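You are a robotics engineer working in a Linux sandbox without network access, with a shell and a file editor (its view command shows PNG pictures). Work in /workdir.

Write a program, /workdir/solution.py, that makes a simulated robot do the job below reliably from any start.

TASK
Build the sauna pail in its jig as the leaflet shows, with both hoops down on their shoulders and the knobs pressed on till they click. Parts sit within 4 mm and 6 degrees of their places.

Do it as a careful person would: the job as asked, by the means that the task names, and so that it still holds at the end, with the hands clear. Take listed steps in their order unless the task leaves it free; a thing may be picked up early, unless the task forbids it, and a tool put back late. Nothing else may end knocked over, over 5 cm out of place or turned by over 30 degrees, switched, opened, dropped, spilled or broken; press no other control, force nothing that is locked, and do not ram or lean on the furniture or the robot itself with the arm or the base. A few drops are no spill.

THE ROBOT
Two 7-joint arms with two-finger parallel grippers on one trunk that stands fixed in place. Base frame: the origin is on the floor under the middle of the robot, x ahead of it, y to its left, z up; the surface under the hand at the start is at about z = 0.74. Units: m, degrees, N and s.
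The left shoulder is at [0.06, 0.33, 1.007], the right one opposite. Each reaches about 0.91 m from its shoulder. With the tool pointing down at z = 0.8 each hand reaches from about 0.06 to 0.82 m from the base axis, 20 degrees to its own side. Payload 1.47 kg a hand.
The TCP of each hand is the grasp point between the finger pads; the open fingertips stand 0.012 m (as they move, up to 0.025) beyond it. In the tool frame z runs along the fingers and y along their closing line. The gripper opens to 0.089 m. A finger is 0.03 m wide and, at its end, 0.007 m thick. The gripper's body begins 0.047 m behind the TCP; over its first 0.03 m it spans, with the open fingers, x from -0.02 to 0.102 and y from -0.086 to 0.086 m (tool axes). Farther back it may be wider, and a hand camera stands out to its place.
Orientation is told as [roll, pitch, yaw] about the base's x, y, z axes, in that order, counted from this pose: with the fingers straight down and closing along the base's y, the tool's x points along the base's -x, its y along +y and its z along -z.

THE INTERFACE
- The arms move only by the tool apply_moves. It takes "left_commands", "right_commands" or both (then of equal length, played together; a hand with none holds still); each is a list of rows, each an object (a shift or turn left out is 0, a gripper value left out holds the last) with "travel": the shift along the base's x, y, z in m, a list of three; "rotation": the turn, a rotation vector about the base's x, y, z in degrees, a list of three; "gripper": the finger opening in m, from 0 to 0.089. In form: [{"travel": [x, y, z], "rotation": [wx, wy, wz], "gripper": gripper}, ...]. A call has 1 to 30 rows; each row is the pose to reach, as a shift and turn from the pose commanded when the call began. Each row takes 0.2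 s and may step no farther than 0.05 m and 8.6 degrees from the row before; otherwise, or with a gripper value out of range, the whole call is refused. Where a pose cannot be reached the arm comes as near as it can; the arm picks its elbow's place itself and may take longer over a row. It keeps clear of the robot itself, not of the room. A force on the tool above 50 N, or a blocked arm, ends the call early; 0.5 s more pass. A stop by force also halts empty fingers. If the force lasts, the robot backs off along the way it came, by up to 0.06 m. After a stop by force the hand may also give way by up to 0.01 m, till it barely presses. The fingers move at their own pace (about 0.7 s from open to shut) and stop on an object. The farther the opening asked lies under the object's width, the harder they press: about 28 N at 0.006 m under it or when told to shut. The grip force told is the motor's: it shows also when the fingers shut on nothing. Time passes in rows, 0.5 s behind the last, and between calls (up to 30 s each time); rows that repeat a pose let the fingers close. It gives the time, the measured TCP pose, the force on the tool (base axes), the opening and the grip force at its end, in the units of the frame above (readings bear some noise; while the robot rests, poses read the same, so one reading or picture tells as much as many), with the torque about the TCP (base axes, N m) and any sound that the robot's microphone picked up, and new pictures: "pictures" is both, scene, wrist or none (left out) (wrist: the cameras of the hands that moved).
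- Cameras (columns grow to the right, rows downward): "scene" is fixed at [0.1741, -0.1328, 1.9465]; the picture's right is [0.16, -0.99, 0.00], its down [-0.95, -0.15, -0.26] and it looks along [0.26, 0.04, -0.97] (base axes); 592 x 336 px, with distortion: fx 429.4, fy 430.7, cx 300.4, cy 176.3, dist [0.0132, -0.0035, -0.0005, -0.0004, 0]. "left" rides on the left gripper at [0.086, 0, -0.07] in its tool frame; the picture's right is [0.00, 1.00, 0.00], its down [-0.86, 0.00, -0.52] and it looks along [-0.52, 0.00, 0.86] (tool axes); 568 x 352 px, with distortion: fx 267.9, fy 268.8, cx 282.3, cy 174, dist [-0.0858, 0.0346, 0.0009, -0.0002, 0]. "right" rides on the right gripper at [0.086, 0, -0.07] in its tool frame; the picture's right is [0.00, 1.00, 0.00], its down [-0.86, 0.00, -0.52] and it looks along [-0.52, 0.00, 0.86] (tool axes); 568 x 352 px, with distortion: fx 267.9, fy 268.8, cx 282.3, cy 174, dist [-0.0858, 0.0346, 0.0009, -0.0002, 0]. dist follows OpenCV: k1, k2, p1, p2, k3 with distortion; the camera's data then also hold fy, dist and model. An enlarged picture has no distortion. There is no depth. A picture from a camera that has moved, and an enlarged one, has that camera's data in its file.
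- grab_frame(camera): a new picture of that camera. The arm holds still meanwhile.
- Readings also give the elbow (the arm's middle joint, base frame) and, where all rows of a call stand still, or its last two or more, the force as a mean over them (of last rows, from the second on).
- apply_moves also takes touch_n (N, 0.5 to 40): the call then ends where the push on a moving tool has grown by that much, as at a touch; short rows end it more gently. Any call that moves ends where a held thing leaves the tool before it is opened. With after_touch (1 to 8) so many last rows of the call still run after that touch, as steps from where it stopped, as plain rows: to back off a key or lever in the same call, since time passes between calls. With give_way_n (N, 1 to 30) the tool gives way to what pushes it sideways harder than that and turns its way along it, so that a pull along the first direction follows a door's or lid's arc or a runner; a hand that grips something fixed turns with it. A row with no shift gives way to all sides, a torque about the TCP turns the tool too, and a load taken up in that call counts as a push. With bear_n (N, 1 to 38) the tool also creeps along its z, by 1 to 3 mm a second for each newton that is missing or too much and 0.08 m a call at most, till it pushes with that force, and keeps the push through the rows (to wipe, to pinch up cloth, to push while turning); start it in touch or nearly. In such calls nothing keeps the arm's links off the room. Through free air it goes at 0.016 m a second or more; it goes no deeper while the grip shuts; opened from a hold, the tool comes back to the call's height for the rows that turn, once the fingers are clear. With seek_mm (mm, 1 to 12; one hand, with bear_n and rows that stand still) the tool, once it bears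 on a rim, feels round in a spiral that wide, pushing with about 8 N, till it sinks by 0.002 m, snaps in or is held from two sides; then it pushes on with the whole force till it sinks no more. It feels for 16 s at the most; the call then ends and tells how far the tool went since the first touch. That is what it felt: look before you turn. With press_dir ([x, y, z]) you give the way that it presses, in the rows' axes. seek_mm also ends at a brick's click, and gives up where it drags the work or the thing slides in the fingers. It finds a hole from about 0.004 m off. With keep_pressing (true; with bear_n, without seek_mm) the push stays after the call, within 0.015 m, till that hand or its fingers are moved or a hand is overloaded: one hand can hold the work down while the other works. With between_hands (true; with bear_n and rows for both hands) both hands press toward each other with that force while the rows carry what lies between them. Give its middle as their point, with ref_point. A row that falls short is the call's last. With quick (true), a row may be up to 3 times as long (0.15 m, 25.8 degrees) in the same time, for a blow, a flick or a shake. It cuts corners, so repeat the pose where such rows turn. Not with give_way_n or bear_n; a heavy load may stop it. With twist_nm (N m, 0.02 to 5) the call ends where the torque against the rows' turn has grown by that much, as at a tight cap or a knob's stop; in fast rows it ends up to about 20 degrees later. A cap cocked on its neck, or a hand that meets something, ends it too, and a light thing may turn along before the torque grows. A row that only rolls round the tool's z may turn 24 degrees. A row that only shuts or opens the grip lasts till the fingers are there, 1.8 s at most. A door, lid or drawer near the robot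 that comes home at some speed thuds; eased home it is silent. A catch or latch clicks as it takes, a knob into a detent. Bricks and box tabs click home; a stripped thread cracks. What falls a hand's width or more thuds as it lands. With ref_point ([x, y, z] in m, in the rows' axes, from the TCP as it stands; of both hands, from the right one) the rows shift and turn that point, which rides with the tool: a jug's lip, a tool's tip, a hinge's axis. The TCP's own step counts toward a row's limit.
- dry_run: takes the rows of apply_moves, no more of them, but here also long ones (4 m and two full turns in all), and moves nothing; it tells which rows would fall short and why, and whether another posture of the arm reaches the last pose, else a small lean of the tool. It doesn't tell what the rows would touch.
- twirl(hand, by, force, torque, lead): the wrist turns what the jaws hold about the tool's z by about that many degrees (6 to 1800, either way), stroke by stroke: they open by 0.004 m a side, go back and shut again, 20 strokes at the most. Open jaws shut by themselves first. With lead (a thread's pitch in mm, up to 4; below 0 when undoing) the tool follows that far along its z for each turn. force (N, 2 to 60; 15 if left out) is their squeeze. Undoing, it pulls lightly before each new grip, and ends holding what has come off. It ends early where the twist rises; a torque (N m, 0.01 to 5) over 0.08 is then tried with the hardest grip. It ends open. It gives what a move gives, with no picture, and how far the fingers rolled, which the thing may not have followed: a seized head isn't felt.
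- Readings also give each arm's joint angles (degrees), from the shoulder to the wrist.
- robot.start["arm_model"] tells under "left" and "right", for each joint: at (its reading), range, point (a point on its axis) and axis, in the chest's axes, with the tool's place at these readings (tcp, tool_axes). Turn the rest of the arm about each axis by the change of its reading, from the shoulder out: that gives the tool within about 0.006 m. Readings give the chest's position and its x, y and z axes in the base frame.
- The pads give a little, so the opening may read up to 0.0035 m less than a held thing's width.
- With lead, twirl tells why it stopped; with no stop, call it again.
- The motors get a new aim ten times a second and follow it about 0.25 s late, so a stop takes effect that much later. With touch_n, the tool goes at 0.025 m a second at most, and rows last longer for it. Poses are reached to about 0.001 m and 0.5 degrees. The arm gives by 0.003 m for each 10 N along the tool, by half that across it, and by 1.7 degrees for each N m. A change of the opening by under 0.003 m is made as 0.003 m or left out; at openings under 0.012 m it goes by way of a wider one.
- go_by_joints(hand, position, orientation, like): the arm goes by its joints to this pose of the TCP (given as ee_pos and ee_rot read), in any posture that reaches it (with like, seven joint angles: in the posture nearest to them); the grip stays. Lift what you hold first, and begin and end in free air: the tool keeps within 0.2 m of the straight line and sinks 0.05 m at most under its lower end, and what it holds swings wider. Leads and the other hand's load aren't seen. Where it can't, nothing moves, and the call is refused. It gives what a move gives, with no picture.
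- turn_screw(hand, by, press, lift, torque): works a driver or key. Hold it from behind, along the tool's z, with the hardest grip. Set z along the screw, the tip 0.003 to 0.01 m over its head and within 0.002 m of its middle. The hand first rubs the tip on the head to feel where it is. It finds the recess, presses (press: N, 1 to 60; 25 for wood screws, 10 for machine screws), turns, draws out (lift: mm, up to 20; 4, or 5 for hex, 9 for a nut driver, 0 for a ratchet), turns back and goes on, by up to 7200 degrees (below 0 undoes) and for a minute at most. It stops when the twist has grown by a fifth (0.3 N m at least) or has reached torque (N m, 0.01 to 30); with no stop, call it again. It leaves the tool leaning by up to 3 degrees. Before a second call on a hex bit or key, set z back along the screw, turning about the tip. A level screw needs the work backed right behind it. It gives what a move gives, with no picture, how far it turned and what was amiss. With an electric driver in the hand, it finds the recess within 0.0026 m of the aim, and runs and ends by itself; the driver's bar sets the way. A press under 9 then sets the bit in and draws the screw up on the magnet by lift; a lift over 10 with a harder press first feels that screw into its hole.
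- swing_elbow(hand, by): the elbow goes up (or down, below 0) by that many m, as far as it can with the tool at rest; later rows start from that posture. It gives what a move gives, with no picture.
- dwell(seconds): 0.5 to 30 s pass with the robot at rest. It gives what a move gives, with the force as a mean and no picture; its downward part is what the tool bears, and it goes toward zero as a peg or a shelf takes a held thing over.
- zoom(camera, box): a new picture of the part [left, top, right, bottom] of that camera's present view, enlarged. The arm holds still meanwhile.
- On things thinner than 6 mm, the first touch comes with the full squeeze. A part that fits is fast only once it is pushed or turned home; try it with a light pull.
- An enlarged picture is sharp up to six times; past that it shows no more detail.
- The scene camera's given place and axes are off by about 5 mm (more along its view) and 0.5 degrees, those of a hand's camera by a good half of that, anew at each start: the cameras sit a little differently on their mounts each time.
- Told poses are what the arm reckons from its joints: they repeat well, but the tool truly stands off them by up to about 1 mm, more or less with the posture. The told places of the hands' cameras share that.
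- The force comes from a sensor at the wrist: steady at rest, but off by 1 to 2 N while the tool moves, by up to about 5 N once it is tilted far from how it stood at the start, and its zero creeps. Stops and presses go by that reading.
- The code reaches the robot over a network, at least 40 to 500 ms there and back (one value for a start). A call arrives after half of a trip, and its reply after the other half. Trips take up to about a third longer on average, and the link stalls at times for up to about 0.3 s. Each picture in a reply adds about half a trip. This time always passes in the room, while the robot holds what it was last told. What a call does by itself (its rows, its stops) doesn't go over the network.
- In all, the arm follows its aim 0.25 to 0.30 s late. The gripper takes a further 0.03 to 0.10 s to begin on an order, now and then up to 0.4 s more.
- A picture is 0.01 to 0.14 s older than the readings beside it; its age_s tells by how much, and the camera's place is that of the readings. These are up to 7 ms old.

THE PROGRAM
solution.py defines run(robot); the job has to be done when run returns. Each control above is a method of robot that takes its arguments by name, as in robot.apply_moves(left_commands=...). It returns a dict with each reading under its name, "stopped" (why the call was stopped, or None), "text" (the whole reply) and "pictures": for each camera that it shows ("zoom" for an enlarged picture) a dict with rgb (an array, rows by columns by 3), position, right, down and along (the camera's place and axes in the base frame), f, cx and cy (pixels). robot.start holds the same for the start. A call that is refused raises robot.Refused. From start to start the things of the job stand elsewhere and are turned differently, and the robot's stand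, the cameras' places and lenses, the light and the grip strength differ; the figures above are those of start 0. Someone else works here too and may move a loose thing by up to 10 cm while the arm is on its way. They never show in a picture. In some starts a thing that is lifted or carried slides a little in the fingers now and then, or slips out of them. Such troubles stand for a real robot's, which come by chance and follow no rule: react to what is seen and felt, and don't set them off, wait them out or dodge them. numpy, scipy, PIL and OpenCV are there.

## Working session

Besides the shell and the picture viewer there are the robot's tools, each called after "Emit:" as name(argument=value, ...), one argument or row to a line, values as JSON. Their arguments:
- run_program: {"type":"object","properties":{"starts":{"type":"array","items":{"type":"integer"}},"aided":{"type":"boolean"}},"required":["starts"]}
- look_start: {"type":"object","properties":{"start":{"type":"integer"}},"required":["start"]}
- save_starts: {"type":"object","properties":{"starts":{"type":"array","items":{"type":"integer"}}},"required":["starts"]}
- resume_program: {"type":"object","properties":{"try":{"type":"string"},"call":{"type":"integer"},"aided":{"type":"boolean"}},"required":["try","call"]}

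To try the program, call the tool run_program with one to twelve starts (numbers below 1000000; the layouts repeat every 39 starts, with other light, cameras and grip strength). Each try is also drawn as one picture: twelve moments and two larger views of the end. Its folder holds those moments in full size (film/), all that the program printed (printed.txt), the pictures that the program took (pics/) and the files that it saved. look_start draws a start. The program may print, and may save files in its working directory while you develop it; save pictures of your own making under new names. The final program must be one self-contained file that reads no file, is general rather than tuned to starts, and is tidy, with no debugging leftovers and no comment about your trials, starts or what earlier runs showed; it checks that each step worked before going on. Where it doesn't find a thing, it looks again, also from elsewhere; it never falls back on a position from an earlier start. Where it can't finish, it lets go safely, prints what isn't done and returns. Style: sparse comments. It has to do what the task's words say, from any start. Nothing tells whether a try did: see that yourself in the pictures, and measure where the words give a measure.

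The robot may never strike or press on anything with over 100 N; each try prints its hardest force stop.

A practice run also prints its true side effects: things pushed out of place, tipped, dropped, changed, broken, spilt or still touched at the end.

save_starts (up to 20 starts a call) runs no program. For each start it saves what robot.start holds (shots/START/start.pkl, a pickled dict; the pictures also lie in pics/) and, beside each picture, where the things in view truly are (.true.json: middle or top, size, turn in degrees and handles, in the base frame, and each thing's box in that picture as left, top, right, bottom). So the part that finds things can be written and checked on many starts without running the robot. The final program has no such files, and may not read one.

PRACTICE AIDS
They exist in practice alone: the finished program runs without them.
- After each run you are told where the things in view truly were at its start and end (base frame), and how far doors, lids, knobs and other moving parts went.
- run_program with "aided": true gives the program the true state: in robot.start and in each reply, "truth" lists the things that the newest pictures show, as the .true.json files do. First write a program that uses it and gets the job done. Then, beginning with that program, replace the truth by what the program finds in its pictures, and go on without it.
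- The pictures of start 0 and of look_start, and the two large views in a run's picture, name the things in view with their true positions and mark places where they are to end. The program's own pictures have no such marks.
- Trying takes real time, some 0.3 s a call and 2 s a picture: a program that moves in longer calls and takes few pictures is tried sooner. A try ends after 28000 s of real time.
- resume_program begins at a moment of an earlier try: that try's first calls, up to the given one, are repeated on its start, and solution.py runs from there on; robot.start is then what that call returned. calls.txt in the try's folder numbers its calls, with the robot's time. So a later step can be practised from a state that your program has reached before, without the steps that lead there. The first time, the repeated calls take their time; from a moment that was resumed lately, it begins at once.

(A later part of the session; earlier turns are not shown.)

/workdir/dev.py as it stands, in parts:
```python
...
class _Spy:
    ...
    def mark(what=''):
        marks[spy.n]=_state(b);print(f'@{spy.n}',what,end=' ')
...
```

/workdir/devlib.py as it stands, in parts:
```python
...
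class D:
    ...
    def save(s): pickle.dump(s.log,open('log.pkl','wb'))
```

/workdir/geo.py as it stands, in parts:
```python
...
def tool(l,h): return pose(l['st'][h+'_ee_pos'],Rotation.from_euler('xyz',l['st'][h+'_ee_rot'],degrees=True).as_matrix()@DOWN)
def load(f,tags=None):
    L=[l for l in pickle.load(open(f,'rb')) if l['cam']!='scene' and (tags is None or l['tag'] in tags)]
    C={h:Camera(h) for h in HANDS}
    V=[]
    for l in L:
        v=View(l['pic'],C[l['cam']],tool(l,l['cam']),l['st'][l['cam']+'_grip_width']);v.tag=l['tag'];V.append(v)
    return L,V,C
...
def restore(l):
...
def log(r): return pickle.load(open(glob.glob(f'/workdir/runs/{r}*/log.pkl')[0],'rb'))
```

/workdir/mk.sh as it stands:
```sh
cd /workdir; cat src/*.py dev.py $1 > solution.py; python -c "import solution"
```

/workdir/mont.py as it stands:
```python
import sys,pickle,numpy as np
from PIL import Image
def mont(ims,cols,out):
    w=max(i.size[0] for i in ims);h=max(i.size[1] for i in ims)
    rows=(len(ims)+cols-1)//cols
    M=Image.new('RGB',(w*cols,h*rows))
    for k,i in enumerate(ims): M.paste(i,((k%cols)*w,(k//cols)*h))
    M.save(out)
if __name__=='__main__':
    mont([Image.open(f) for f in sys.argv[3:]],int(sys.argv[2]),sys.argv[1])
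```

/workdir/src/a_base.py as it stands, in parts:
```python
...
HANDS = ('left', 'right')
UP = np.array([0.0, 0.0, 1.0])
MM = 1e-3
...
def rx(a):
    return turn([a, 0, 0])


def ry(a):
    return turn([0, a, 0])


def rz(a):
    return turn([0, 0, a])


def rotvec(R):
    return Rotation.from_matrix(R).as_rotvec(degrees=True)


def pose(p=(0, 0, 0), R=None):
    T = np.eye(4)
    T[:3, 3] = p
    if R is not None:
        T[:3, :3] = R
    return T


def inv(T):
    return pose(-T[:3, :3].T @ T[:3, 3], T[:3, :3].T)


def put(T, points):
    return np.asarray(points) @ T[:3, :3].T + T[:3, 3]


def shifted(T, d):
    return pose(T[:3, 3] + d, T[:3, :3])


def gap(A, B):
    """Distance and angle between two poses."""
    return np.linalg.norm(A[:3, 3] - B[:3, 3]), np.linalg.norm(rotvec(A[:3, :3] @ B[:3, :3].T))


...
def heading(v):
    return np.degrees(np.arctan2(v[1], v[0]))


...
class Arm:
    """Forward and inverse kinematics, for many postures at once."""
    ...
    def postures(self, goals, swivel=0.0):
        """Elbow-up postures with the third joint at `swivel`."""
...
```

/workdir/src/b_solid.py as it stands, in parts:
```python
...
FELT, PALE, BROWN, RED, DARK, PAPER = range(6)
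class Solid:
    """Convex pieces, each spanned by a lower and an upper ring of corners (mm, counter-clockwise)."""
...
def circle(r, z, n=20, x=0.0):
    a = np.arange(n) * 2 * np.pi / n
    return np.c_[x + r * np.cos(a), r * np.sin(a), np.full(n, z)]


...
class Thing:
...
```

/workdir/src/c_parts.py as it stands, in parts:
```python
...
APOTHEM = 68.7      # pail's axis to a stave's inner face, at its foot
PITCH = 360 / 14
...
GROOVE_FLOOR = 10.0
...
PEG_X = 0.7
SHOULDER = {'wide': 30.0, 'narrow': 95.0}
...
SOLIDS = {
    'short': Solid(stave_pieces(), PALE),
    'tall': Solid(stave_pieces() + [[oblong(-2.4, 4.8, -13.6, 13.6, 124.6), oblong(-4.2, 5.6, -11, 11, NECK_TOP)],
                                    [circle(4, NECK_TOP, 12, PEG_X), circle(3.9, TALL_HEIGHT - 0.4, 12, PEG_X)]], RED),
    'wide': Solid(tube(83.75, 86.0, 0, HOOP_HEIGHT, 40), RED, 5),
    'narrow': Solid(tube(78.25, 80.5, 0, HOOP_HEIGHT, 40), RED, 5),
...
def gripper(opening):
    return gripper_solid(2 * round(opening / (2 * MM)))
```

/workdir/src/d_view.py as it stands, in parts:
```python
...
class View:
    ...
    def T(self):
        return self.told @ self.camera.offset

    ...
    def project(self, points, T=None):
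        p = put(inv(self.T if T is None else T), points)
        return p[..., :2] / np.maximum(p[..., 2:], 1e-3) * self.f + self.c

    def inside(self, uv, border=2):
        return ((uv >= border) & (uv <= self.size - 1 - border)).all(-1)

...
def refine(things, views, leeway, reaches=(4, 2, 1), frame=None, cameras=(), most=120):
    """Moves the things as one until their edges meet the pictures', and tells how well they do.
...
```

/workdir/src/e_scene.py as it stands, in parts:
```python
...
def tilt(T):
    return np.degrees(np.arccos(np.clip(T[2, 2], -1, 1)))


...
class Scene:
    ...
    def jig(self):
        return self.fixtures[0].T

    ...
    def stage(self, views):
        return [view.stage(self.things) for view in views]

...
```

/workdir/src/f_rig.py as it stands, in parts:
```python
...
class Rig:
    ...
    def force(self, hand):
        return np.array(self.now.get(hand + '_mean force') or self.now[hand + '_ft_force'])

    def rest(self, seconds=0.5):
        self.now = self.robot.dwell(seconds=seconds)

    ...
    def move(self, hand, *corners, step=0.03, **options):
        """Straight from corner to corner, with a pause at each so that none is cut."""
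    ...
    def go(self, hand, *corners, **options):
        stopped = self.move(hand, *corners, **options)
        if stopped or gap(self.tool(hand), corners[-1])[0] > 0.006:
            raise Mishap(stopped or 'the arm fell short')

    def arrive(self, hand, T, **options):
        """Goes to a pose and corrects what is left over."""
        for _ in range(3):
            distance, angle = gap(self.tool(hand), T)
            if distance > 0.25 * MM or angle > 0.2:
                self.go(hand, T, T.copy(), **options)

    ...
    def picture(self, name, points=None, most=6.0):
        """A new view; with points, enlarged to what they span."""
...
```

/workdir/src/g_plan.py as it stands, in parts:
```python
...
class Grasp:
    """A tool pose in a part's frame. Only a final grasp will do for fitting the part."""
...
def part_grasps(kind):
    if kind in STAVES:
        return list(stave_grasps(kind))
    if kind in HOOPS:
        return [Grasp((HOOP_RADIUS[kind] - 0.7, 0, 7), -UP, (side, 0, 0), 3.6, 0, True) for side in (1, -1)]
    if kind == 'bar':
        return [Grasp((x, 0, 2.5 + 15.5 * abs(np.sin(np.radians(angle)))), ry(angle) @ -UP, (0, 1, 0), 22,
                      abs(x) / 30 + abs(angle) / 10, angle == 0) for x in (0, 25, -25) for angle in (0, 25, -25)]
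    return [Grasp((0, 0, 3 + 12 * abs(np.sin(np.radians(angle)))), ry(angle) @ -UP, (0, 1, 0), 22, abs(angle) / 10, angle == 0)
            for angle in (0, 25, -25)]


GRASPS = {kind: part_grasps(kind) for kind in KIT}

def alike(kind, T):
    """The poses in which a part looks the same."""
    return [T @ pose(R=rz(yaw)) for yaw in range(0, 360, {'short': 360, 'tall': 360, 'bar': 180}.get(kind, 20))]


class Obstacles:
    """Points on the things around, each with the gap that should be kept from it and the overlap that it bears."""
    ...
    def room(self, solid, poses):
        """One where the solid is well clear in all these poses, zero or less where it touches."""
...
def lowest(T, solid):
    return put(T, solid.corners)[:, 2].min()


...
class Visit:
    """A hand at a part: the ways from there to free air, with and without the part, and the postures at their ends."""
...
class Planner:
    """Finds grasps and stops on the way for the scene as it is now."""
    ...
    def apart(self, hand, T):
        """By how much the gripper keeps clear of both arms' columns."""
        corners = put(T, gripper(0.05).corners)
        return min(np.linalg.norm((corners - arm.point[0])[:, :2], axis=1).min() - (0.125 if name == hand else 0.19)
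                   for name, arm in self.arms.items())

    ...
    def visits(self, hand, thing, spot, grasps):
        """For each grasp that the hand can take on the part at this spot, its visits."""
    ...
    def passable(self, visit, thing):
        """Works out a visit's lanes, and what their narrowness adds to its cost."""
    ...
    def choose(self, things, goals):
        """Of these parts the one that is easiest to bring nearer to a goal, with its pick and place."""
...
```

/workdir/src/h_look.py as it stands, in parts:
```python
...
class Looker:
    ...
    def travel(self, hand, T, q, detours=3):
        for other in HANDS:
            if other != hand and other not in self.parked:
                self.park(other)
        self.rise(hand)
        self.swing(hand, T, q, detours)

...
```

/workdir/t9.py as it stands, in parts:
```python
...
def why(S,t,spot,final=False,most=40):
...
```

View /workdir/v/a.png

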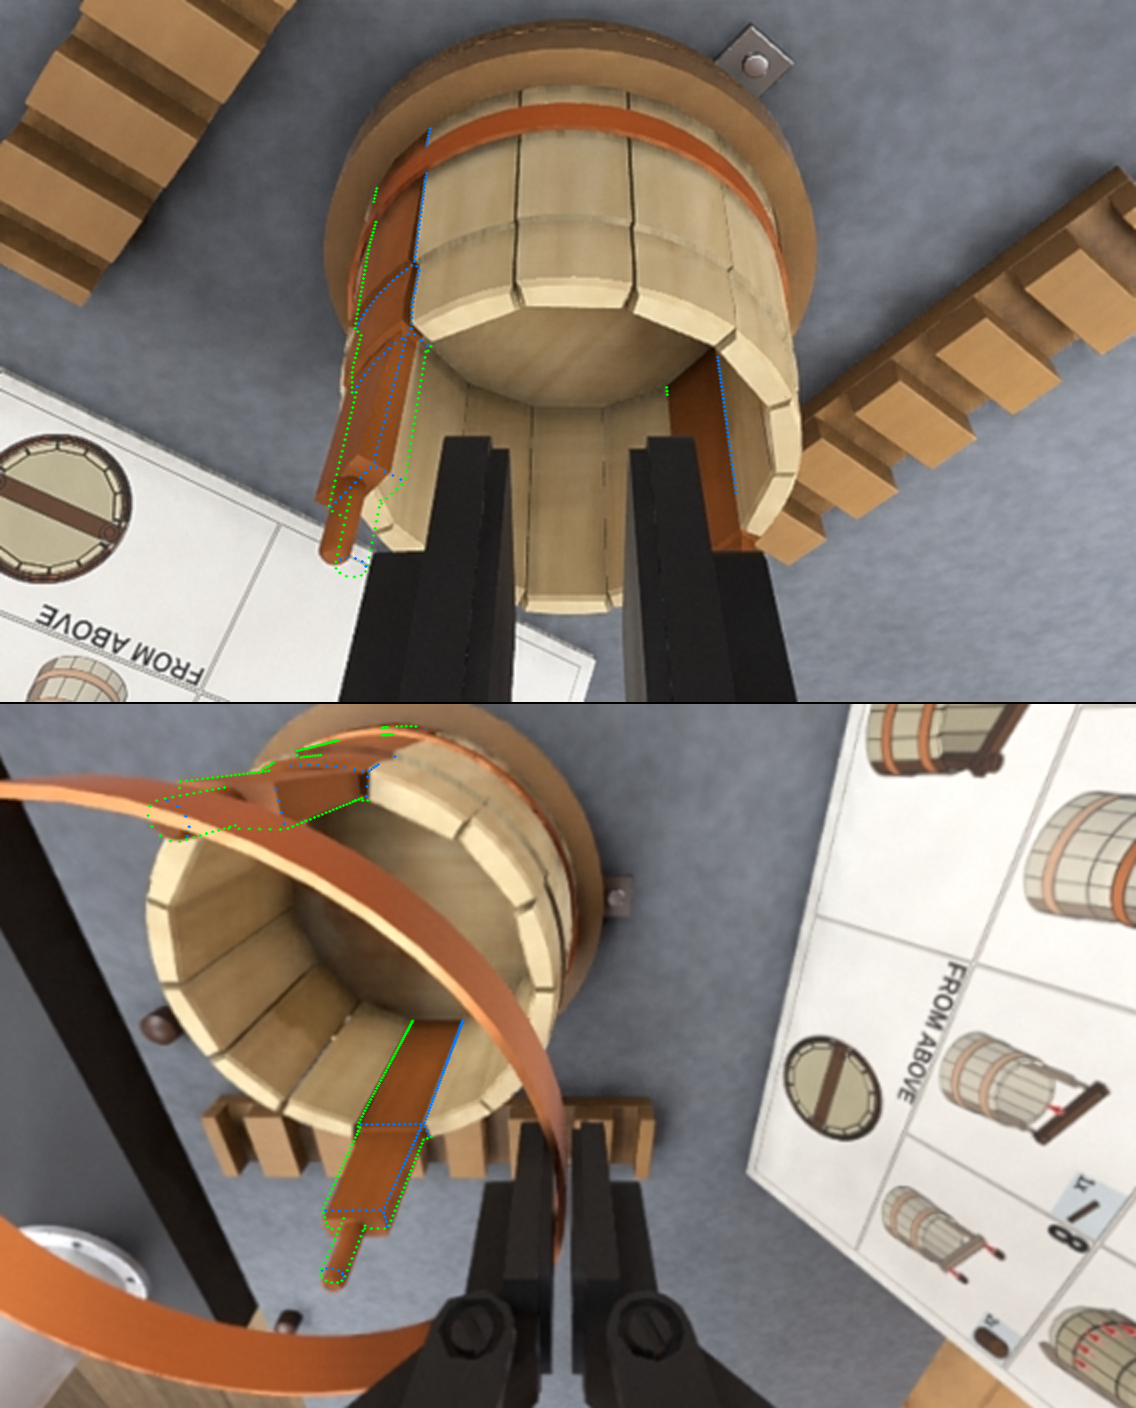

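```bash
cd /workdir && cat > t10.py <<'E'
exec(open('geo.py').read())
L=log('012')+log('013')
NECK=Solid([p/MM for p in SOLIDS['tall'].pieces[5:]],RED,2)
R=[(l,)+restore(l) for l in L if l['state'] and len(l['state']['built'])>=1]
S0=R[0][1]
def slot(k): return S0.jig@pose(R=rz(90+k*PITCH))@pose([APOTHEM*MM,0,GROOVE_FLOOR*MM])
for l,S,v,h in R:
    out=[]
    for j,k in enumerate((0,7)[:len(S.built)]):
        uv=v.project(put(slot(k),np.array([[0,0,.199],[0,0,.13]])))
        d=np.linalg.norm(v.T[:3,3]-put(slot(k),[0,0,.17]))
        if not v.inside(uv,15).all() or d>0.3: continue
        best=None
        for a,b in itertools.product((-1,0,1,2),(-1,0,1)):
            t=Thing('neck',slot(k)@pose(R=ry(a)@rx(b)),NECK)
            v.stage([x for x in S.things if x is not S.built[j]]+[t]+([Thing(h.kind,v.tool@h.T)] if h else []))
            q=refine([t],[v],(0.05,0.05,0.1,1.5,1.5,1),(2,1.5,1),slot(k),most=200)
            if best is None or q>best[0]: best=q,t
        if best[0]>0.3: out.append((k,round(best[0],2),(put(inv(slot(k))@best[1].T,np.array([PEG_X,0,175])*MM)/MM).round(1)[:2].tolist(),round(d,2)))
    if out: print(l['n'],len(S.built),l['cam'],out)
E
python t10.py
```

```text
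118 1 left [(0, np.float64(0.59), [0.6, 1.9], np.float64(0.15))]
152 2 right [(7, np.float64(0.53), [-0.1, 1.7], np.float64(0.15))]
173 2 right [(0, np.float64(0.62), [1.0, -0.3], np.float64(0.17))]
185 3 right [(0, np.float64(0.56), [1.2, 0.5], np.float64(0.09))]
189 3 right [(7, np.float64(0.49), [0.4, 1.0], np.float64(0.26))]
206 3 right [(7, np.float64(0.53), [-0.4, 0.7], np.float64(0.19))]
223 4 left [(0, np.float64(0.63), [1.7, 0.6], np.float64(0.25))]
240 4 left [(0, np.float64(0.55), [0.9, 1.3], np.float64(0.21))]
256 5 left [(0, np.float64(0.51), [0.3, 1.7], np.float64(0.26))]
273 5 left [(7, np.float64(0.56), [-0.9, -0.1], np.float64(0.21))]
307 6 right [(7, np.float64(0.57), [-0.4, 0.3], np.float64(0.24))]
341 7 left [(7, np.float64(0.62), [-1.1, -0.2], np.float64(0.23))]
357 8 left [(7, np.float64(0.55), [-0.6, -0.5], np.float64(0.23))]
374 8 left [(0, np.float64(0.52), [1.0, 2.1], np.float64(0.2))]
408 9 left [(7, np.float64(0.53), [0.1, 0.1], np.float64(0.17))]
420 10 left [(7, np.float64(0.53), [0.3, 1.1], np.float64(0.09))]
424 10 left [(0, np.float64(0.54), [2.0, -0.8], np.float64(0.2)), (7, np.float64(0.53), [-0.2, -0.0], np.float64(0.27))]
441 10 left [(0, np.float64(0.44), [1.1, -0.4], np.float64(0.21))]
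474 11 left [(0, np.float64(0.64), [0.9, -1.2], np.float64(0.24)), (7, np.float64(0.58), [0.8, 0.6], np.float64(0.16))]
486 12 left [(7, np.float64(0.53), [1.1, 0.9], np.float64(0.08))]
507 12 left [(0, np.float64(0.52), [0.3, -0.9], np.float64(0.23))]
540 13 left [(7, np.float64(0.56), [-0.6, -0.2], np.float64(0.23))]
574 14 left [(0, np.float64(0.43), [2.1, -1.4], np.float64(0.17)), (7, np.float64(0.55), [-0.5, 0.2], np.float64(0.23))]
589 15 left [(0, np.float64(0.57), [1.5, 0.2], np.float64(0.29))]
592 15 left [(7, np.float64(0.59), [4.8, 1.2], np.float64(0.29))]
595 15 left [(7, np.float64(0.52), [4.5, 0.3], np.float64(0.25))]
613 15 left [(0, np.float64(0.6), [1.6, -0.5], np.float64(0.16)), (7, np.float64(0.56), [4.0, 1.4], np.float64(0.22))]
628 16 left [(0, np.float64(0.59), [1.5, -0.4], np.float64(0.29))]
631 16 left [(7, np.float64(0.55), [0.7, 0.3], np.float64(0.29))]
```

```bash
cd /workdir && tail -3 runs/013_start3/calls.txt; cat > x1.py <<'E'

RESUME=('013_start3',631)
PEG=Solid([p/MM for p in SOLIDS['tall'].pieces[5:]],RED,2)
def MAIN(b):
    rig,scene=b.rig,b.scene
    for t,k in zip(scene.built[:2],(0,7)): t.T=b.slot(k)
    for t in scene.built[-2:]: t.T=scene.jig@pose([0,0,(10+SHOULDER[t.kind])*MM])
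    kind='bar'
    choice=Planner(rig.arm,scene).choose([t for t in scene.loose if t.kind==kind],[scene.jig@pose([0,0,0.185],rz(90))])
    stops,thing,pick,visit=choice
    print(kind,stops,pick.hand,pick.cost,visit.cost,thing.T[:3,3],visit.grasp.T.round(3))
    b.pick(thing,pick)
    hand,goal=visit.hand,visit.spot
    corners,q=visit.loaded
    b.travel(hand,corners[-1],q)
    tool_for=lambda z: goal@pose([0,0,z])@inv(b.held.T)
    b.mark('gate')
    rig.go(hand,corners[2],tool_for(0.06))
    for z in (0.06,0.035):
        rig.go(hand,tool_for(z),step=0.005,touch_n=4)
        rig.rest()
        view=rig.picture(hand)
        part=Thing(kind,view.tool@b.held.T)
        view.stage(scene.things+[part])
        ql=refine([part],[view],(2,0.5,2,1,3,1),(3,2,1),view.tool@pose(0.02*UP),most=300)
        d=inv(view.tool)@part.T@inv(b.held.T)
        print(' held',ql,((inv(view.tool)@part.T)[:3,3]-b.held.T[:3,3]).round(4)/MM,rotvec(d[:3,:3]).round(1),rig.force(hand),rig.now[hand+'_wrist_torque'])
        b.held.T=inv(view.tool)@part.T
        b.note('bar',view)
        for x in (-1,1):
            v=rig.picture(hand,put(goal,np.r_[circle(20,0,8,69.4*x),circle(20,z/MM+14,8,69.4*x)]*MM)).stage(scene.things+[part])
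            b.note('end',v)
    b.mark('hover')
E
sh mk.sh x1.py
```

```text
629 983.3 s go_by_joints
630 984.4 s dwell
631 984.5 s zoom
```

Emit:
resume_program(
  try="013_start3",
  call=631,
)

```text
start 3: the program ran to its end; ended at 1020 s after 28 calls; force stops 0; side effects: pail handle is still touched; picture: runs/014_start3/film.png
truly, at the start (base frame, m): tall brown stave middle [0.236, -0.203, 0.839], turned -139.0 degrees; short pale stave middle [0.617, -0.198, 0.802], turned 170.0 degrees; short pale stave middle [0.451, -0.102, 0.802], turned -177.0 degrees; short pale stave middle [0.603, -0.08, 0.802], turned 132.0 degrees; short pale stave middle [0.313, -0.042, 0.802], turned -53.0 degrees; short pale stave middle [0.556, 0.059, 0.802], turned 20.0 degrees; short pale stave middle [0.568, -0.003, 0.802], turned -134.0 degrees; tall brown stave middle [0.282, 0.053, 0.839], turned 126.0 degrees; short pale stave middle [0.424, 0.245, 0.802], turned 118.0 degrees; short pale stave middle [0.232, 0.236, 0.802], turned -169.0 degrees; short pale stave middle [0.236, -0.009, 0.802], turned -145.0 degrees; short pale stave middle [0.519, 0.116, 0.802], turned 102.0 degrees; short pale stave middle [0.328, 0.476, 0.802], turned -83.0 degrees; short pale stave middle [0.242, 0.364, 0.802], turned 102.0 degrees; wide copper hoop middle [0.507, 0.438, 0.748], turned 51.0 degrees; narrow copper hoop middle [0.418, -0.346, 0.748], turned 52.0 degrees
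truly, at the end (base frame, m): tall brown stave middle [0.432, -0.055, 0.849], turned -90.0 degrees; short pale stave middle [0.398, 0.088, 0.812], turned 115.0 degrees; short pale stave middle [0.49, -0.027, 0.813], turned -38.0 degrees; short pale stave middle [0.399, -0.049, 0.812], turned -115.0 degrees; short pale stave middle [0.372, 0.068, 0.812], turned 141.0 degrees; short pale stave middle [0.464, -0.048, 0.812], turned -63.0 degrees; tall brown stave middle [0.43, 0.095, 0.849], turned 90.0 degrees; short pale stave middle [0.357, 0.038, 0.812], turned 167.0 degrees; short pale stave middle [0.463, 0.088, 0.812], turned 64.0 degrees; short pale stave middle [0.371, -0.028, 0.812], turned -142.0 degrees; short pale stave middle [0.356, 0.004, 0.812], turned -167.0 degrees; wide copper hoop middle [0.43, 0.019, 0.789], turned 120.0 degrees; narrow copper hoop middle [0.431, 0.02, 0.854], turned -25.0 degrees; pail handle bar middle [0.43, -0.32, 0.783], turned -90.0 degrees; handle knob middle [0.244, -0.066, 0.749], turned -121.0 degrees; handle knob middle [0.24, -0.399, 0.749], turned -111.0 degrees
bar 1 left 0.3665264080975874 0.18738442592670013 [0.29686983 0.38910612 0.73958237] [[-0.906  0.     0.423 -0.011]
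 [ 0.     1.     0.     0.   ]
 [-0.423  0.    -0.906  0.032]
 [ 0.     0.     0.     1.   ]]
pick bar left 0.86 [0.0005 0.0007 0.0003] (0.0009009578597297045, 0.06620101175772491)
  grip 0.0219 [ 0.24  0.54 -0.09] (0.0008611941244521346, 0.18272757754531677)
@648 gate  held 0.7550237561528826 [ 0.3 -0.1  0.8] [ 0.1 -0.2  0. ] [ 0.3   0.55 -0.29] [-0.09, 0.06, -0.01]
 held 0.7622697630957679 [0.1 0.  0. ] [-0.   0.1 -0. ] [ 0.26  0.53 -0.2 ] [-0.07, 0.05, 0.0]
@659 hover clock 1019.1 cpu 2
```

```bash
cd /workdir && cat > t10.py <<'E'
exec(open('t9.py').read().split("if __name__")[0])
L=log('014')
S,v,h=restore(L[0])
t=[t for t in S.loose if t.kind=='bar'][0]
why(S,t,S.jig@pose([0,0,0.185],rz(90)),True)
P=Planner(arms,S)
for hand in HANDS:
  for spot in (t.T,S.jig@pose([0,0,0.185],rz(90))):
    print(hand,[[ (round(x.cost,1),P.passable(x,t),round(x.cost,1)) for x in vs] for g,vs in P.visits(hand,t,spot,[g for g in GRASPS['bar'] if g.final]).items()])
E
python t10.py
```

```text
Traceback (most recent call last):
  File "/workdir/t10.py", line 1, in <module>
    exec(open('t9.py').read().split("if __name__")[0])
    ~~~~^^^^^^^^^^^^^^^^^^^^^^^^^^^^^^^^^^^^^^^^^^^^^^
  File "<string>", line 1
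    exec(open('t8.py').read().split("
                                    ^
SyntaxError: unterminated string literal (detected at line 1)
```

```bash
cd /workdir && cat > pl.py <<'E'
exec(open('geo.py').read())
st=pickle.load(open('shots/3/start.pkl','rb'));arms={h:Arm(st,h) for h in HANDS}
def slot(S,k): return S.jig@pose(R=rz(90+k*PITCH))@pose([APOTHEM*MM,0,GROOVE_FLOOR*MM])
def why(S,t,spot,final=False,most=40):
    P=Planner(arms,S);n=0
    for h in HANDS:
        for g in GRASPS[t.kind]:
            if final and not g.final: continue
            for T in alike(t.kind,spot)[::1 if t.kind=='bar' else 4]:
                tool=T@g.T
                if tool[2,2]>-0.42: continue
                q,ok=arms[h].postures(tool);q=q[0]
                if not ok[0] and not final: continue
                low=lowest(tool,gripper(g.width))-S.table
                rooms={o.kind+str(i):round(min(Obstacles(S,[o]).room(gripper(w),[tool]) for w in (g.opening,g.width)),2) for i,o in enumerate(S.things) if o is not t}
                v=Visit(h,g,T,q,0);p=P.passable(v,t)
                n+=1
                if n<most: print(h,'tilt',round(180-tilt(tool)),'w',round(g.width/MM),ok[0],q[[3,5,6]].round(),'low',round(low/MM,1),'apart',round(P.apart(h,tool),3),{k:float(v) for k,v in rooms.items() if v<1},p,bool(v.empty),bool(v.loaded))
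E
cat > t10.py <<'E'
exec(open('pl.py').read())
L=log('014')
S,v,h=restore(L[0])
t=[t for t in S.loose if t.kind=='bar'][0]
why(S,t,S.jig@pose([0,0,0.185],rz(90)),True)
P=Planner(arms,S)
for hand in HANDS:
  for spot in (t.T,S.jig@pose([0,0,0.185],rz(90))):
    print(hand,[[ (round(x.cost,1),P.passable(x,t),round(x.cost,1)) for x in vs] for g,vs in P.visits(hand,t,spot,[g for g in GRASPS['bar'] if g.final]).items()])
E
python t10.py
```

```text
left tilt 0 w 22 True [115.  61. -50.] low 187.5 apart 0.239 {} True True True
left tilt 0 w 22 True [115.  61. 130.] low 187.5 apart 0.251 {} True True True
left tilt 0 w 22 True [119.  61. -52.] low 187.5 apart 0.254 {} True True True
left tilt 0 w 22 True [112.  62. 132.] low 187.5 apart 0.232 {} True True True
left tilt 0 w 22 True [112.  62. -48.] low 187.5 apart 0.226 {} True True True
left tilt 0 w 22 True [119.  61. 128.] low 187.5 apart 0.269 {} True True True
right tilt 0 w 22 True [109.  62. 133.] low 187.5 apart 0.222 {} True True True
right tilt 0 w 22 True [109.  62. -47.] low 187.5 apart 0.218 {} True True True
right tilt 0 w 22 True [105.  63. 135.] low 187.5 apart 0.204 {} True True True
right tilt 0 w 22 True [113.  62. -49.] low 187.5 apart 0.231 {} True True True
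right tilt 0 w 22 True [113.  62. 131.] low 187.5 apart 0.24 {} True True True
right tilt 0 w 22 True [105.  63. -45.] low 187.5 apart 0.204 {} True True True
left []
left [[(np.float64(0.0), np.True_, np.float64(0.0)), (np.float64(0.0), np.True_, np.float64(0.0))], [(np.float64(0.0), np.True_, np.float64(0.0)), (np.float64(0.0), np.True_, np.float64(0.0))], [(np.float64(0.0), np.True_, np.float64(0.0)), (np.float64(0.0), np.True_, np.float64(0.0))]]
right []
right [[(np.float64(0.0), np.True_, np.float64(0.0)), (np.float64(0.0), np.True_, np.float64(0.0))], [(np.float64(0.0), np.True_, np.float64(0.0)), (np.float64(0.0), np.True_, np.float64(0.0))], [(np.float64(0.0), np.True_, np.float64(0.0)), (np.float64(0.0), np.True_, np.float64(0.0))]]
```

```bash
cd /workdir && cat > t10.py <<'E'
exec(open('pl.py').read())
L=log('014')
S,v,h=restore(L[0])
t=[t for t in S.loose if t.kind=='bar'][0]
print(t.T.round(3))
why(S,t,t.T,True)
print([ (a.point[0]) for a in arms.values()])
E
python t10.py
```

```text
[[-0.011 -1.    -0.     0.297]
 [ 1.    -0.011 -0.     0.389]
 [ 0.    -0.     1.     0.74 ]
 [ 0.     0.     0.     1.   ]]
left tilt 0 w 22 True [ 174.   22. -103.] low 2.1 apart 0.036 {} False False False
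left tilt 0 w 22 True [174.  22.  77.] low 2.1 apart 0.036 {} False False False
left tilt 0 w 22 True [ 173.   22. -109.] low 2.1 apart 0.044 {} True True True
left tilt 0 w 22 True [175.  22.  82.] low 2.1 apart 0.032 {} False False False
left tilt 0 w 22 True [175.  22. -98.] low 2.1 apart 0.032 {} False False False
left tilt 0 w 22 True [173.  22.  71.] low 2.1 apart 0.044 {} True True True
right tilt 0 w 22 False [ 37.  71. 161.] low 2.1 apart -0.029 {} False False False
right tilt 0 w 22 False [ 37.  71. -19.] low 2.1 apart -0.029 {} False False False
right tilt 0 w 22 False [ 35.  72. 162.] low 2.1 apart -0.021 {} False False False
right tilt 0 w 22 False [ 18.  80. -20.] low 2.1 apart -0.033 {} False False False
right tilt 0 w 22 False [ 18.  80. 160.] low 2.1 apart -0.033 {} False False False
right tilt 0 w 22 False [ 35.  72. -18.] low 2.1 apart -0.021 {} False False False
[array([0.0599, 0.3299, 1.0069]), array([ 0.0599, -0.3301,  1.0069])]
```

```bash
cd /workdir && python - <<'E'
s=open('src/g_plan.py').read()
old=s[s.index("    if kind == 'bar':\n        return [Grasp((x, 0, 2.5"):s.index("GRASPS = {")]
new='''    slides, half = ((0, 20, -20), 15.5) if kind == 'bar' else ((0,), 12)
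    return [Grasp((x, 0, 2.5 + half * abs(np.sin(np.radians(angle)))), ry(angle) @ -UP, (0, 1, 0), 22,
                  abs(x) / 30 + abs(angle) / 10, True) for x in slides for angle in (0, 12, -12, 25, -25)]


'''
s=s.replace(old,new)
open('src/g_plan.py','w').write(s)
E
sh mk.sh x1.py
```

```text
(no output)
```

Emit:
resume_program(
  try="013_start3",
  call=631,
)

```text
start 3: the program ran to its end; ended at 1017 s after 28 calls; force stops 0; side effects: pail handle is still touched; picture: runs/015_start3/film.png
truly, at the start (base frame, m): tall brown stave middle [0.236, -0.203, 0.839], turned -139.0 degrees; short pale stave middle [0.617, -0.198, 0.802], turned 170.0 degrees; short pale stave middle [0.451, -0.102, 0.802], turned -177.0 degrees; short pale stave middle [0.603, -0.08, 0.802], turned 132.0 degrees; short pale stave middle [0.313, -0.042, 0.802], turned -53.0 degrees; short pale stave middle [0.556, 0.059, 0.802], turned 20.0 degrees; short pale stave middle [0.568, -0.003, 0.802], turned -134.0 degrees; tall brown stave middle [0.282, 0.053, 0.839], turned 126.0 degrees; short pale stave middle [0.424, 0.245, 0.802], turned 118.0 degrees; short pale stave middle [0.232, 0.236, 0.802], turned -169.0 degrees; short pale stave middle [0.236, -0.009, 0.802], turned -145.0 degrees; short pale stave middle [0.519, 0.116, 0.802], turned 102.0 degrees; short pale stave middle [0.328, 0.476, 0.802], turned -83.0 degrees; short pale stave middle [0.242, 0.364, 0.802], turned 102.0 degrees; wide copper hoop middle [0.507, 0.438, 0.748], turned 51.0 degrees; narrow copper hoop middle [0.418, -0.346, 0.748], turned 52.0 degrees
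truly, at the end (base frame, m): tall brown stave middle [0.432, -0.055, 0.849], turned -90.0 degrees; short pale stave middle [0.504, 0.037, 0.813], turned 13.0 degrees; short pale stave middle [0.398, 0.088, 0.812], turned 115.0 degrees; short pale stave middle [0.49, -0.027, 0.813], turned -38.0 degrees; short pale stave middle [0.399, -0.049, 0.812], turned -115.0 degrees; short pale stave middle [0.372, 0.068, 0.812], turned 141.0 degrees; short pale stave middle [0.464, -0.048, 0.812], turned -63.0 degrees; tall brown stave middle [0.43, 0.095, 0.849], turned 90.0 degrees; short pale stave middle [0.503, 0.004, 0.813], turned -12.0 degrees; short pale stave middle [0.357, 0.038, 0.812], turned 167.0 degrees; short pale stave middle [0.463, 0.088, 0.812], turned 64.0 degrees; short pale stave middle [0.488, 0.067, 0.812], turned 39.0 degrees; short pale stave middle [0.371, -0.028, 0.812], turned -142.0 degrees; short pale stave middle [0.356, 0.004, 0.812], turned -167.0 degrees; wide copper hoop middle [0.43, 0.019, 0.789], turned 120.0 degrees; narrow copper hoop middle [0.431, 0.02, 0.854], turned -25.0 degrees
bar 0 left 1.0845387103564246 0.043704287835242495 [0.29686983 0.38910612 0.73958237] [[-0.978  0.     0.208 -0.005]
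 [ 0.     1.     0.     0.   ]
 [-0.208  0.    -0.978  0.03 ]
 [ 0.     0.     0.     1.   ]]
pick bar left 0.8 [0.0005 0.0009 0.0004] (0.0010893205333463427, 0.008903887805617886)
  grip 0.0219 [0.2  0.61 0.14] (0.0005786030269572572, 0.5238544021915881)
@648 gate  held 0.6967672530154271 [-0.1 -0.1  0.9] [ 0.1 -0.3  0.1] [ 0.21  0.62 -0.34] [-0.07, 0.04, 0.0]
 held 0.6903435867160694 [-0.3 -0.1 -0.7] [ 0.1 -0.6  0.1] [ 0.22  0.76 -0.25] [-0.08, 0.03, 0.0]
@659 hover clock 1016.5 cpu 2
```

```bash
cd /workdir && python mont.py v/a.png 2 runs/015_start3/n00*.jpg
```

```text
(no output)
```

View /workdir/v/a.png

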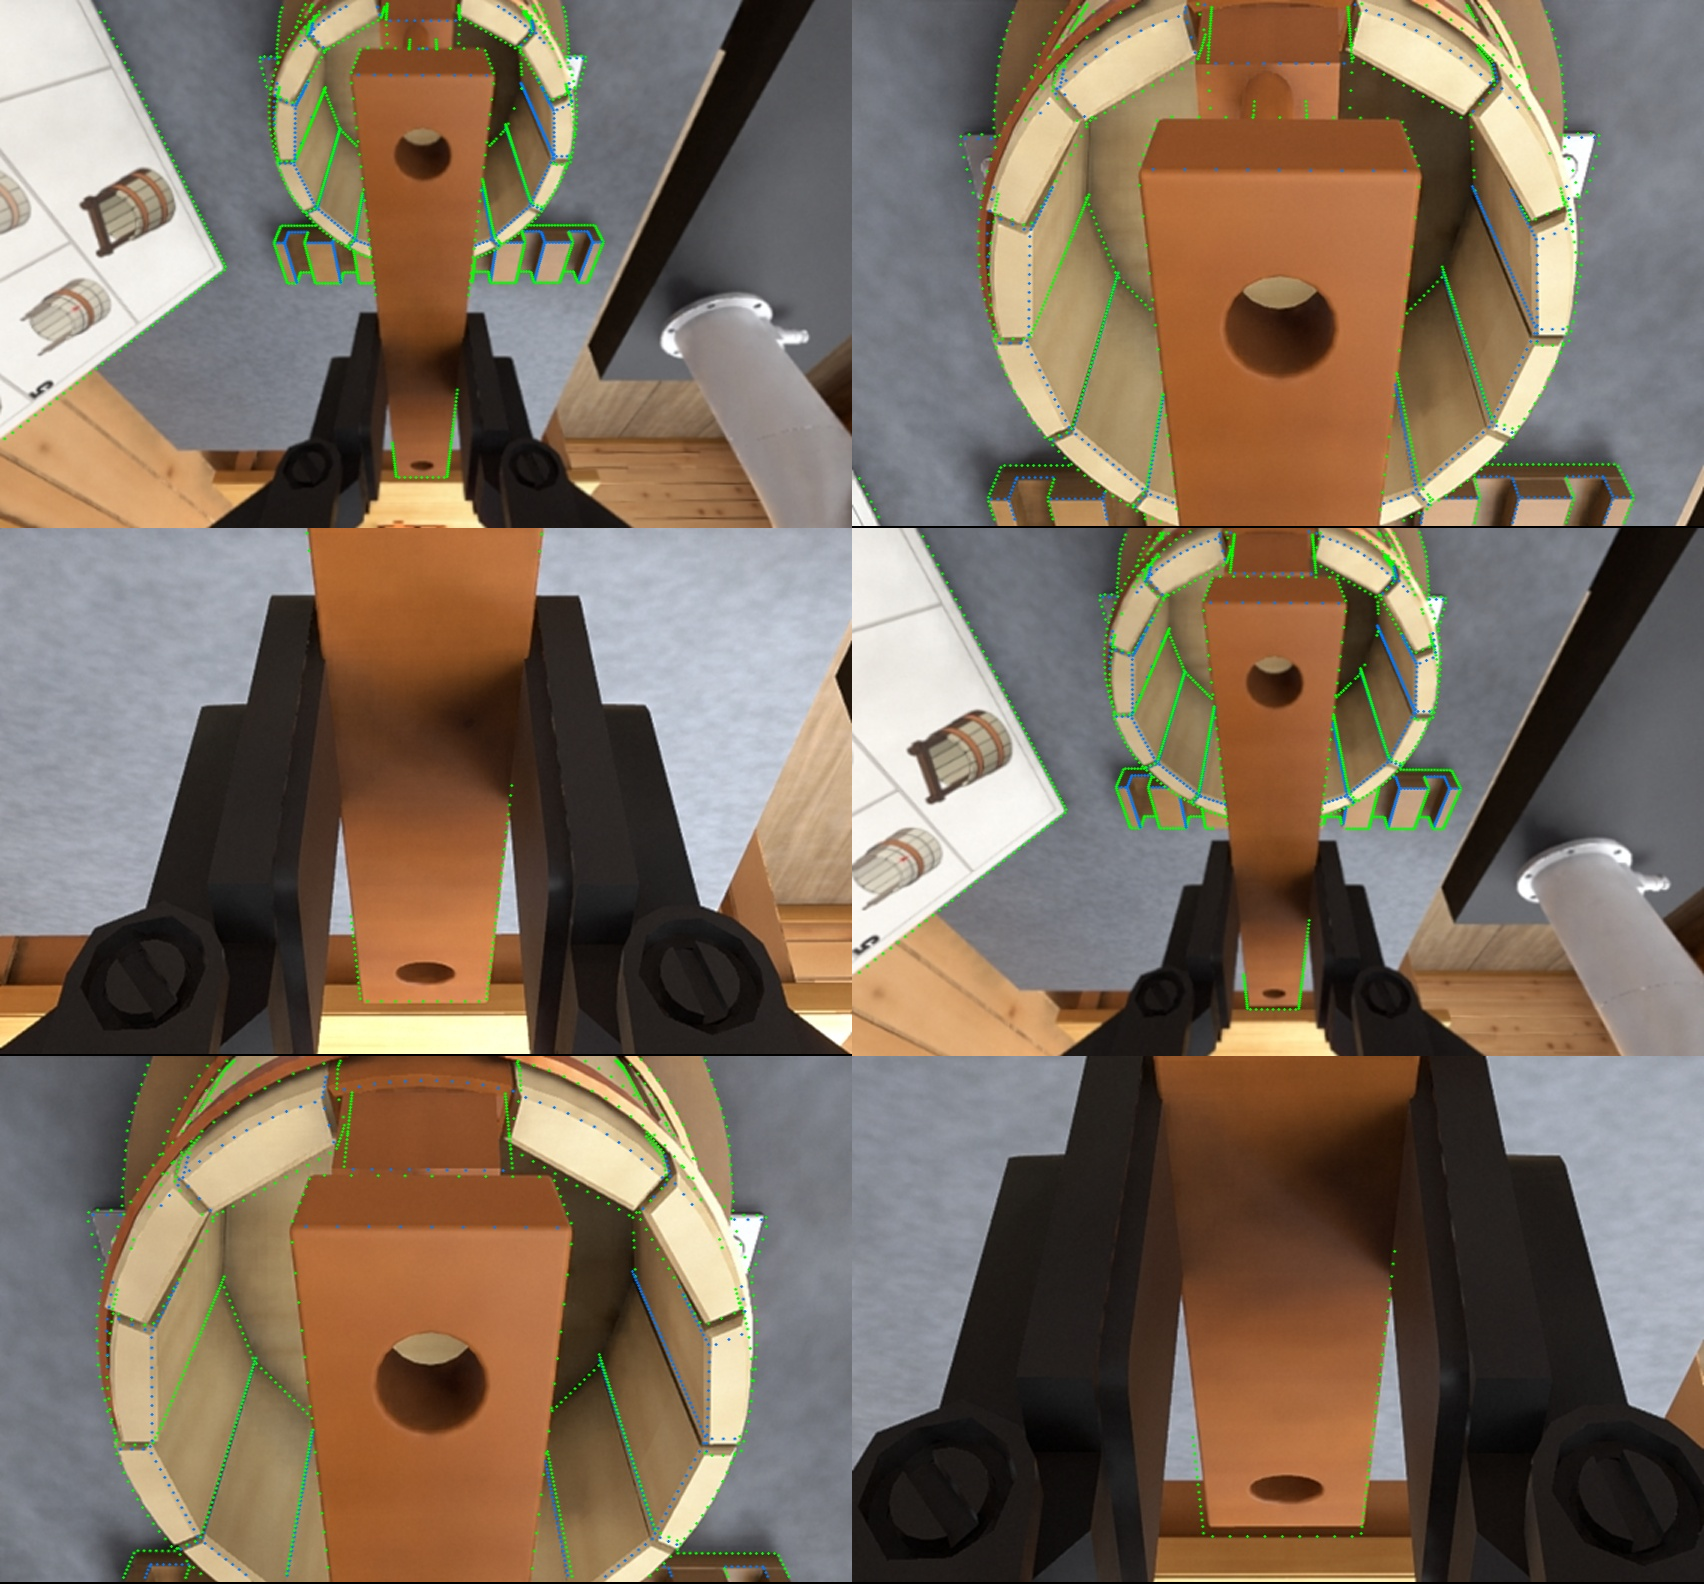

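```bash
cd /workdir && cat > x1.py <<'E'

RESUME=('015_start3',659)
NECK=Solid([p/MM for p in SOLIDS['tall'].pieces[5:]],RED,2)
def MAIN(b):
    rig,scene=b.rig,b.scene
    hand='left'
    goal=min(alike('bar',scene.jig@pose([0,0,0.185],rz(90))),key=lambda T:gap(T,rig.tool(hand)@b.held.T)[1])
    tool_for=lambda z,x=0,y=0: goal@pose([x,y,z])@inv(b.held.T)
    views=[]
    for y in (0.035,-0.035):
        rig.go(hand,tool_for(0.04,0,y));rig.rest()
        views.append(rig.picture(hand))
        views.append(rig.picture(hand,put(goal,np.r_[circle(20,-20,8,69.4),circle(20,24,8,69.4)]*MM)))
        views.append(rig.picture(hand,put(goal,np.r_[circle(20,-20,8,-69.4),circle(20,24,8,-69.4)]*MM)))
    pegs=[]
    for j,k in enumerate((0,7)):
        t=Thing('neck',b.slot(k),NECK)
        for v in views: v.stage([x for x in scene.things if x is not scene.built[j]]+[t,Thing('bar',v.tool@b.held.T)])
        for vs in (views[:3],views[3:],views):
            t.T=b.slot(k)
            q=refine([t],vs,(0.05,0.05,0.5,1.5,1.5,1),(3,2,1,0.6),b.slot(k),most=200)
            p=put(inv(goal)@t.T,np.array([PEG_X,0,199])*MM)
            print(k,round(q,2),(p/MM).round(2))
        pegs.append(p);scene.built[j].T=t.T
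    for v in views: b.note('pegs',v.stage(scene.things+[Thing('bar',v.tool@b.held.T)]))
    mid=np.mean(pegs,0);d=(pegs[0]-pegs[1])*np.sign(pegs[0][0])
    goal=goal@pose([*mid[:2],0],rz(heading(d)))
    rig.go(hand,tool_for(0.03));b.mark('aligned');print(goal.tolist())
    for x,y in ((0,0),(1.5,0),(-1.5,0),(0,1.5),(0,-1.5)):
        rig.arrive(hand,tool_for(0.028,x*MM,y*MM),step=0.005)
        s=rig.move(hand,tool_for(0.014,x*MM,y*MM),step=0.001,touch_n=2)
        rig.rest()
        at=inv(goal)@rig.tool(hand)@b.held.T
        print(x,y,bool(s),(at[:3,3]/MM).round(1),rotvec(at[:3,:3]).round(1),rig.force(hand),rig.now[hand+'_wrist_torque'])
        view=rig.picture(hand);part=Thing('bar',view.tool@b.held.T);view.stage(scene.things+[part])
        ql=refine([part],[view],(2,0.5,2,1,3,1),(3,2,1),view.tool@pose(0.02*UP),most=300)
        d=inv(view.tool)@part.T@inv(b.held.T)
        print('   held',round(ql,2),((inv(view.tool)@part.T)[:3,3]-b.held.T[:3,3]).round(4)/MM,rotvec(d[:3,:3]).round(1))
        b.note('try',view)
        rig.go(hand,shifted(rig.tool(hand),0.016*UP),step=0.003)
        b.held.T=inv(view.tool)@part.T
E
sh mk.sh x1.py
```

```text
(no output)
```

Emit:
resume_program(
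  try="015_start3",
  call=659,
)

```text
start 3: the program ran to its end; ended at 1071 s after 46 calls; force stops 0; side effects: pail handle is still touched; picture: runs/016_start3/film.png
truly, at the start (base frame, m): tall brown stave middle [0.236, -0.203, 0.839], turned -139.0 degrees; short pale stave middle [0.617, -0.198, 0.802], turned 170.0 degrees; short pale stave middle [0.451, -0.102, 0.802], turned -177.0 degrees; short pale stave middle [0.603, -0.08, 0.802], turned 132.0 degrees; short pale stave middle [0.313, -0.042, 0.802], turned -53.0 degrees; short pale stave middle [0.556, 0.059, 0.802], turned 20.0 degrees; short pale stave middle [0.568, -0.003, 0.802], turned -134.0 degrees; tall brown stave middle [0.282, 0.053, 0.839], turned 126.0 degrees; short pale stave middle [0.424, 0.245, 0.802], turned 118.0 degrees; short pale stave middle [0.232, 0.236, 0.802], turned -169.0 degrees; short pale stave middle [0.236, -0.009, 0.802], turned -145.0 degrees; short pale stave middle [0.519, 0.116, 0.802], turned 102.0 degrees; short pale stave middle [0.328, 0.476, 0.802], turned -83.0 degrees; short pale stave middle [0.242, 0.364, 0.802], turned 102.0 degrees; wide copper hoop middle [0.507, 0.438, 0.748], turned 51.0 degrees; narrow copper hoop middle [0.418, -0.346, 0.748], turned 52.0 degrees
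truly, at the end (base frame, m): tall brown stave middle [0.432, -0.055, 0.849], turned -90.0 degrees; short pale stave middle [0.503, 0.037, 0.812], turned 13.0 degrees; short pale stave middle [0.398, 0.088, 0.812], turned 115.0 degrees; short pale stave middle [0.49, -0.027, 0.812], turned -38.0 degrees; short pale stave middle [0.399, -0.049, 0.812], turned -115.0 degrees; short pale stave middle [0.372, 0.068, 0.812], turned 141.0 degrees; short pale stave middle [0.464, -0.048, 0.813], turned -64.0 degrees; tall brown stave middle [0.43, 0.095, 0.849], turned 90.0 degrees; short pale stave middle [0.504, 0.004, 0.812], turned -12.0 degrees; short pale stave middle [0.357, 0.038, 0.812], turned 167.0 degrees; short pale stave middle [0.463, 0.088, 0.812], turned 64.0 degrees; short pale stave middle [0.488, 0.067, 0.812], turned 39.0 degrees; short pale stave middle [0.371, -0.028, 0.812], turned -142.0 degrees; short pale stave middle [0.356, 0.004, 0.812], turned -167.0 degrees; wide copper hoop middle [0.43, 0.019, 0.788], turned 120.0 degrees; narrow copper hoop middle [0.431, 0.019, 0.854], turned -25.0 degrees
0 0.78 [69.53 -0.17 24.  ]
0 0.71 [69.04 -0.43 23.99]
0 0.75 [69.7  -0.23 23.8 ]
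7 0.45 [-69.18  -1.82  23.88]
7 0.45 [-69.6   -2.06  24.11]
7 0.45 [-69.25  -1.78  23.62]
@670 aligned [[-0.011864457292891024, -0.9999296148365815, 5.0905423408677764e-06, 0.4308882953369789], [0.9999296148488521, -0.011864457286765174, 1.2318930532703358e-06, 0.019742492930552028], [-1.1714098241061413e-06, 5.104799784795757e-06, 0.9999999999862844, 0.9250000074357608], [0.0, 0.0, 0.0, 1.0]]
0 0 False [ 0.   0.2 14.4] [ 0.3 -0.1  0. ] [ 0.24  0.87 -0.27] [-0.1, 0.04, 0.0]
   held 0.74 [0.3 0.  0.8] [ 0.1  0.8 -0.1]
1.5 0 False [ 1.4 -0.1 14.2] [-0.2  0.   0.1] [ 0.29  0.66 -0.12] [-0.09, 0.05, -0.01]
   held 0.7 [-0.1  0.  -0.3] [-0.1 -0.2  0. ]
-1.5 0 True [-2.   0.6 23.2] [-0.2 -0.1  0.1] [-0.2   0.68  0.47] [-0.12, -0.01, -0.03]
   held 0.7 [-0. -0.  0.] [ 0. -0. -0.]
0 1.5 False [-0.4  0.7 15. ] [-0.2 -0.2  0. ] [ 0.23  0.67 -0.15] [-0.08, -0.02, -0.04]
   held 0.7 [-0. -0.  0.] [ 0.1  0.  -0. ]
0 -1.5 False [ 0.2 -1.4 13.1] [-0.2 -0.2  0. ] [-0.67  0.76 -0.09] [-0.11, -0.02, -0.02]
   held 0.69 [ 0.  0. -0.] [-0.  0.  0.]
clock 1071.2 cpu 2
```

```bash
cd /workdir && python mont.py v/a.png 2 runs/016_start3/n00[1-8]*.jpg && python -c "
from PIL import Image
i=Image.open('v/a.png');i.resize((i.size[0]*4//5,i.size[1]*4//5)).save('v/a.png')"
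```

```text
(no output)
```

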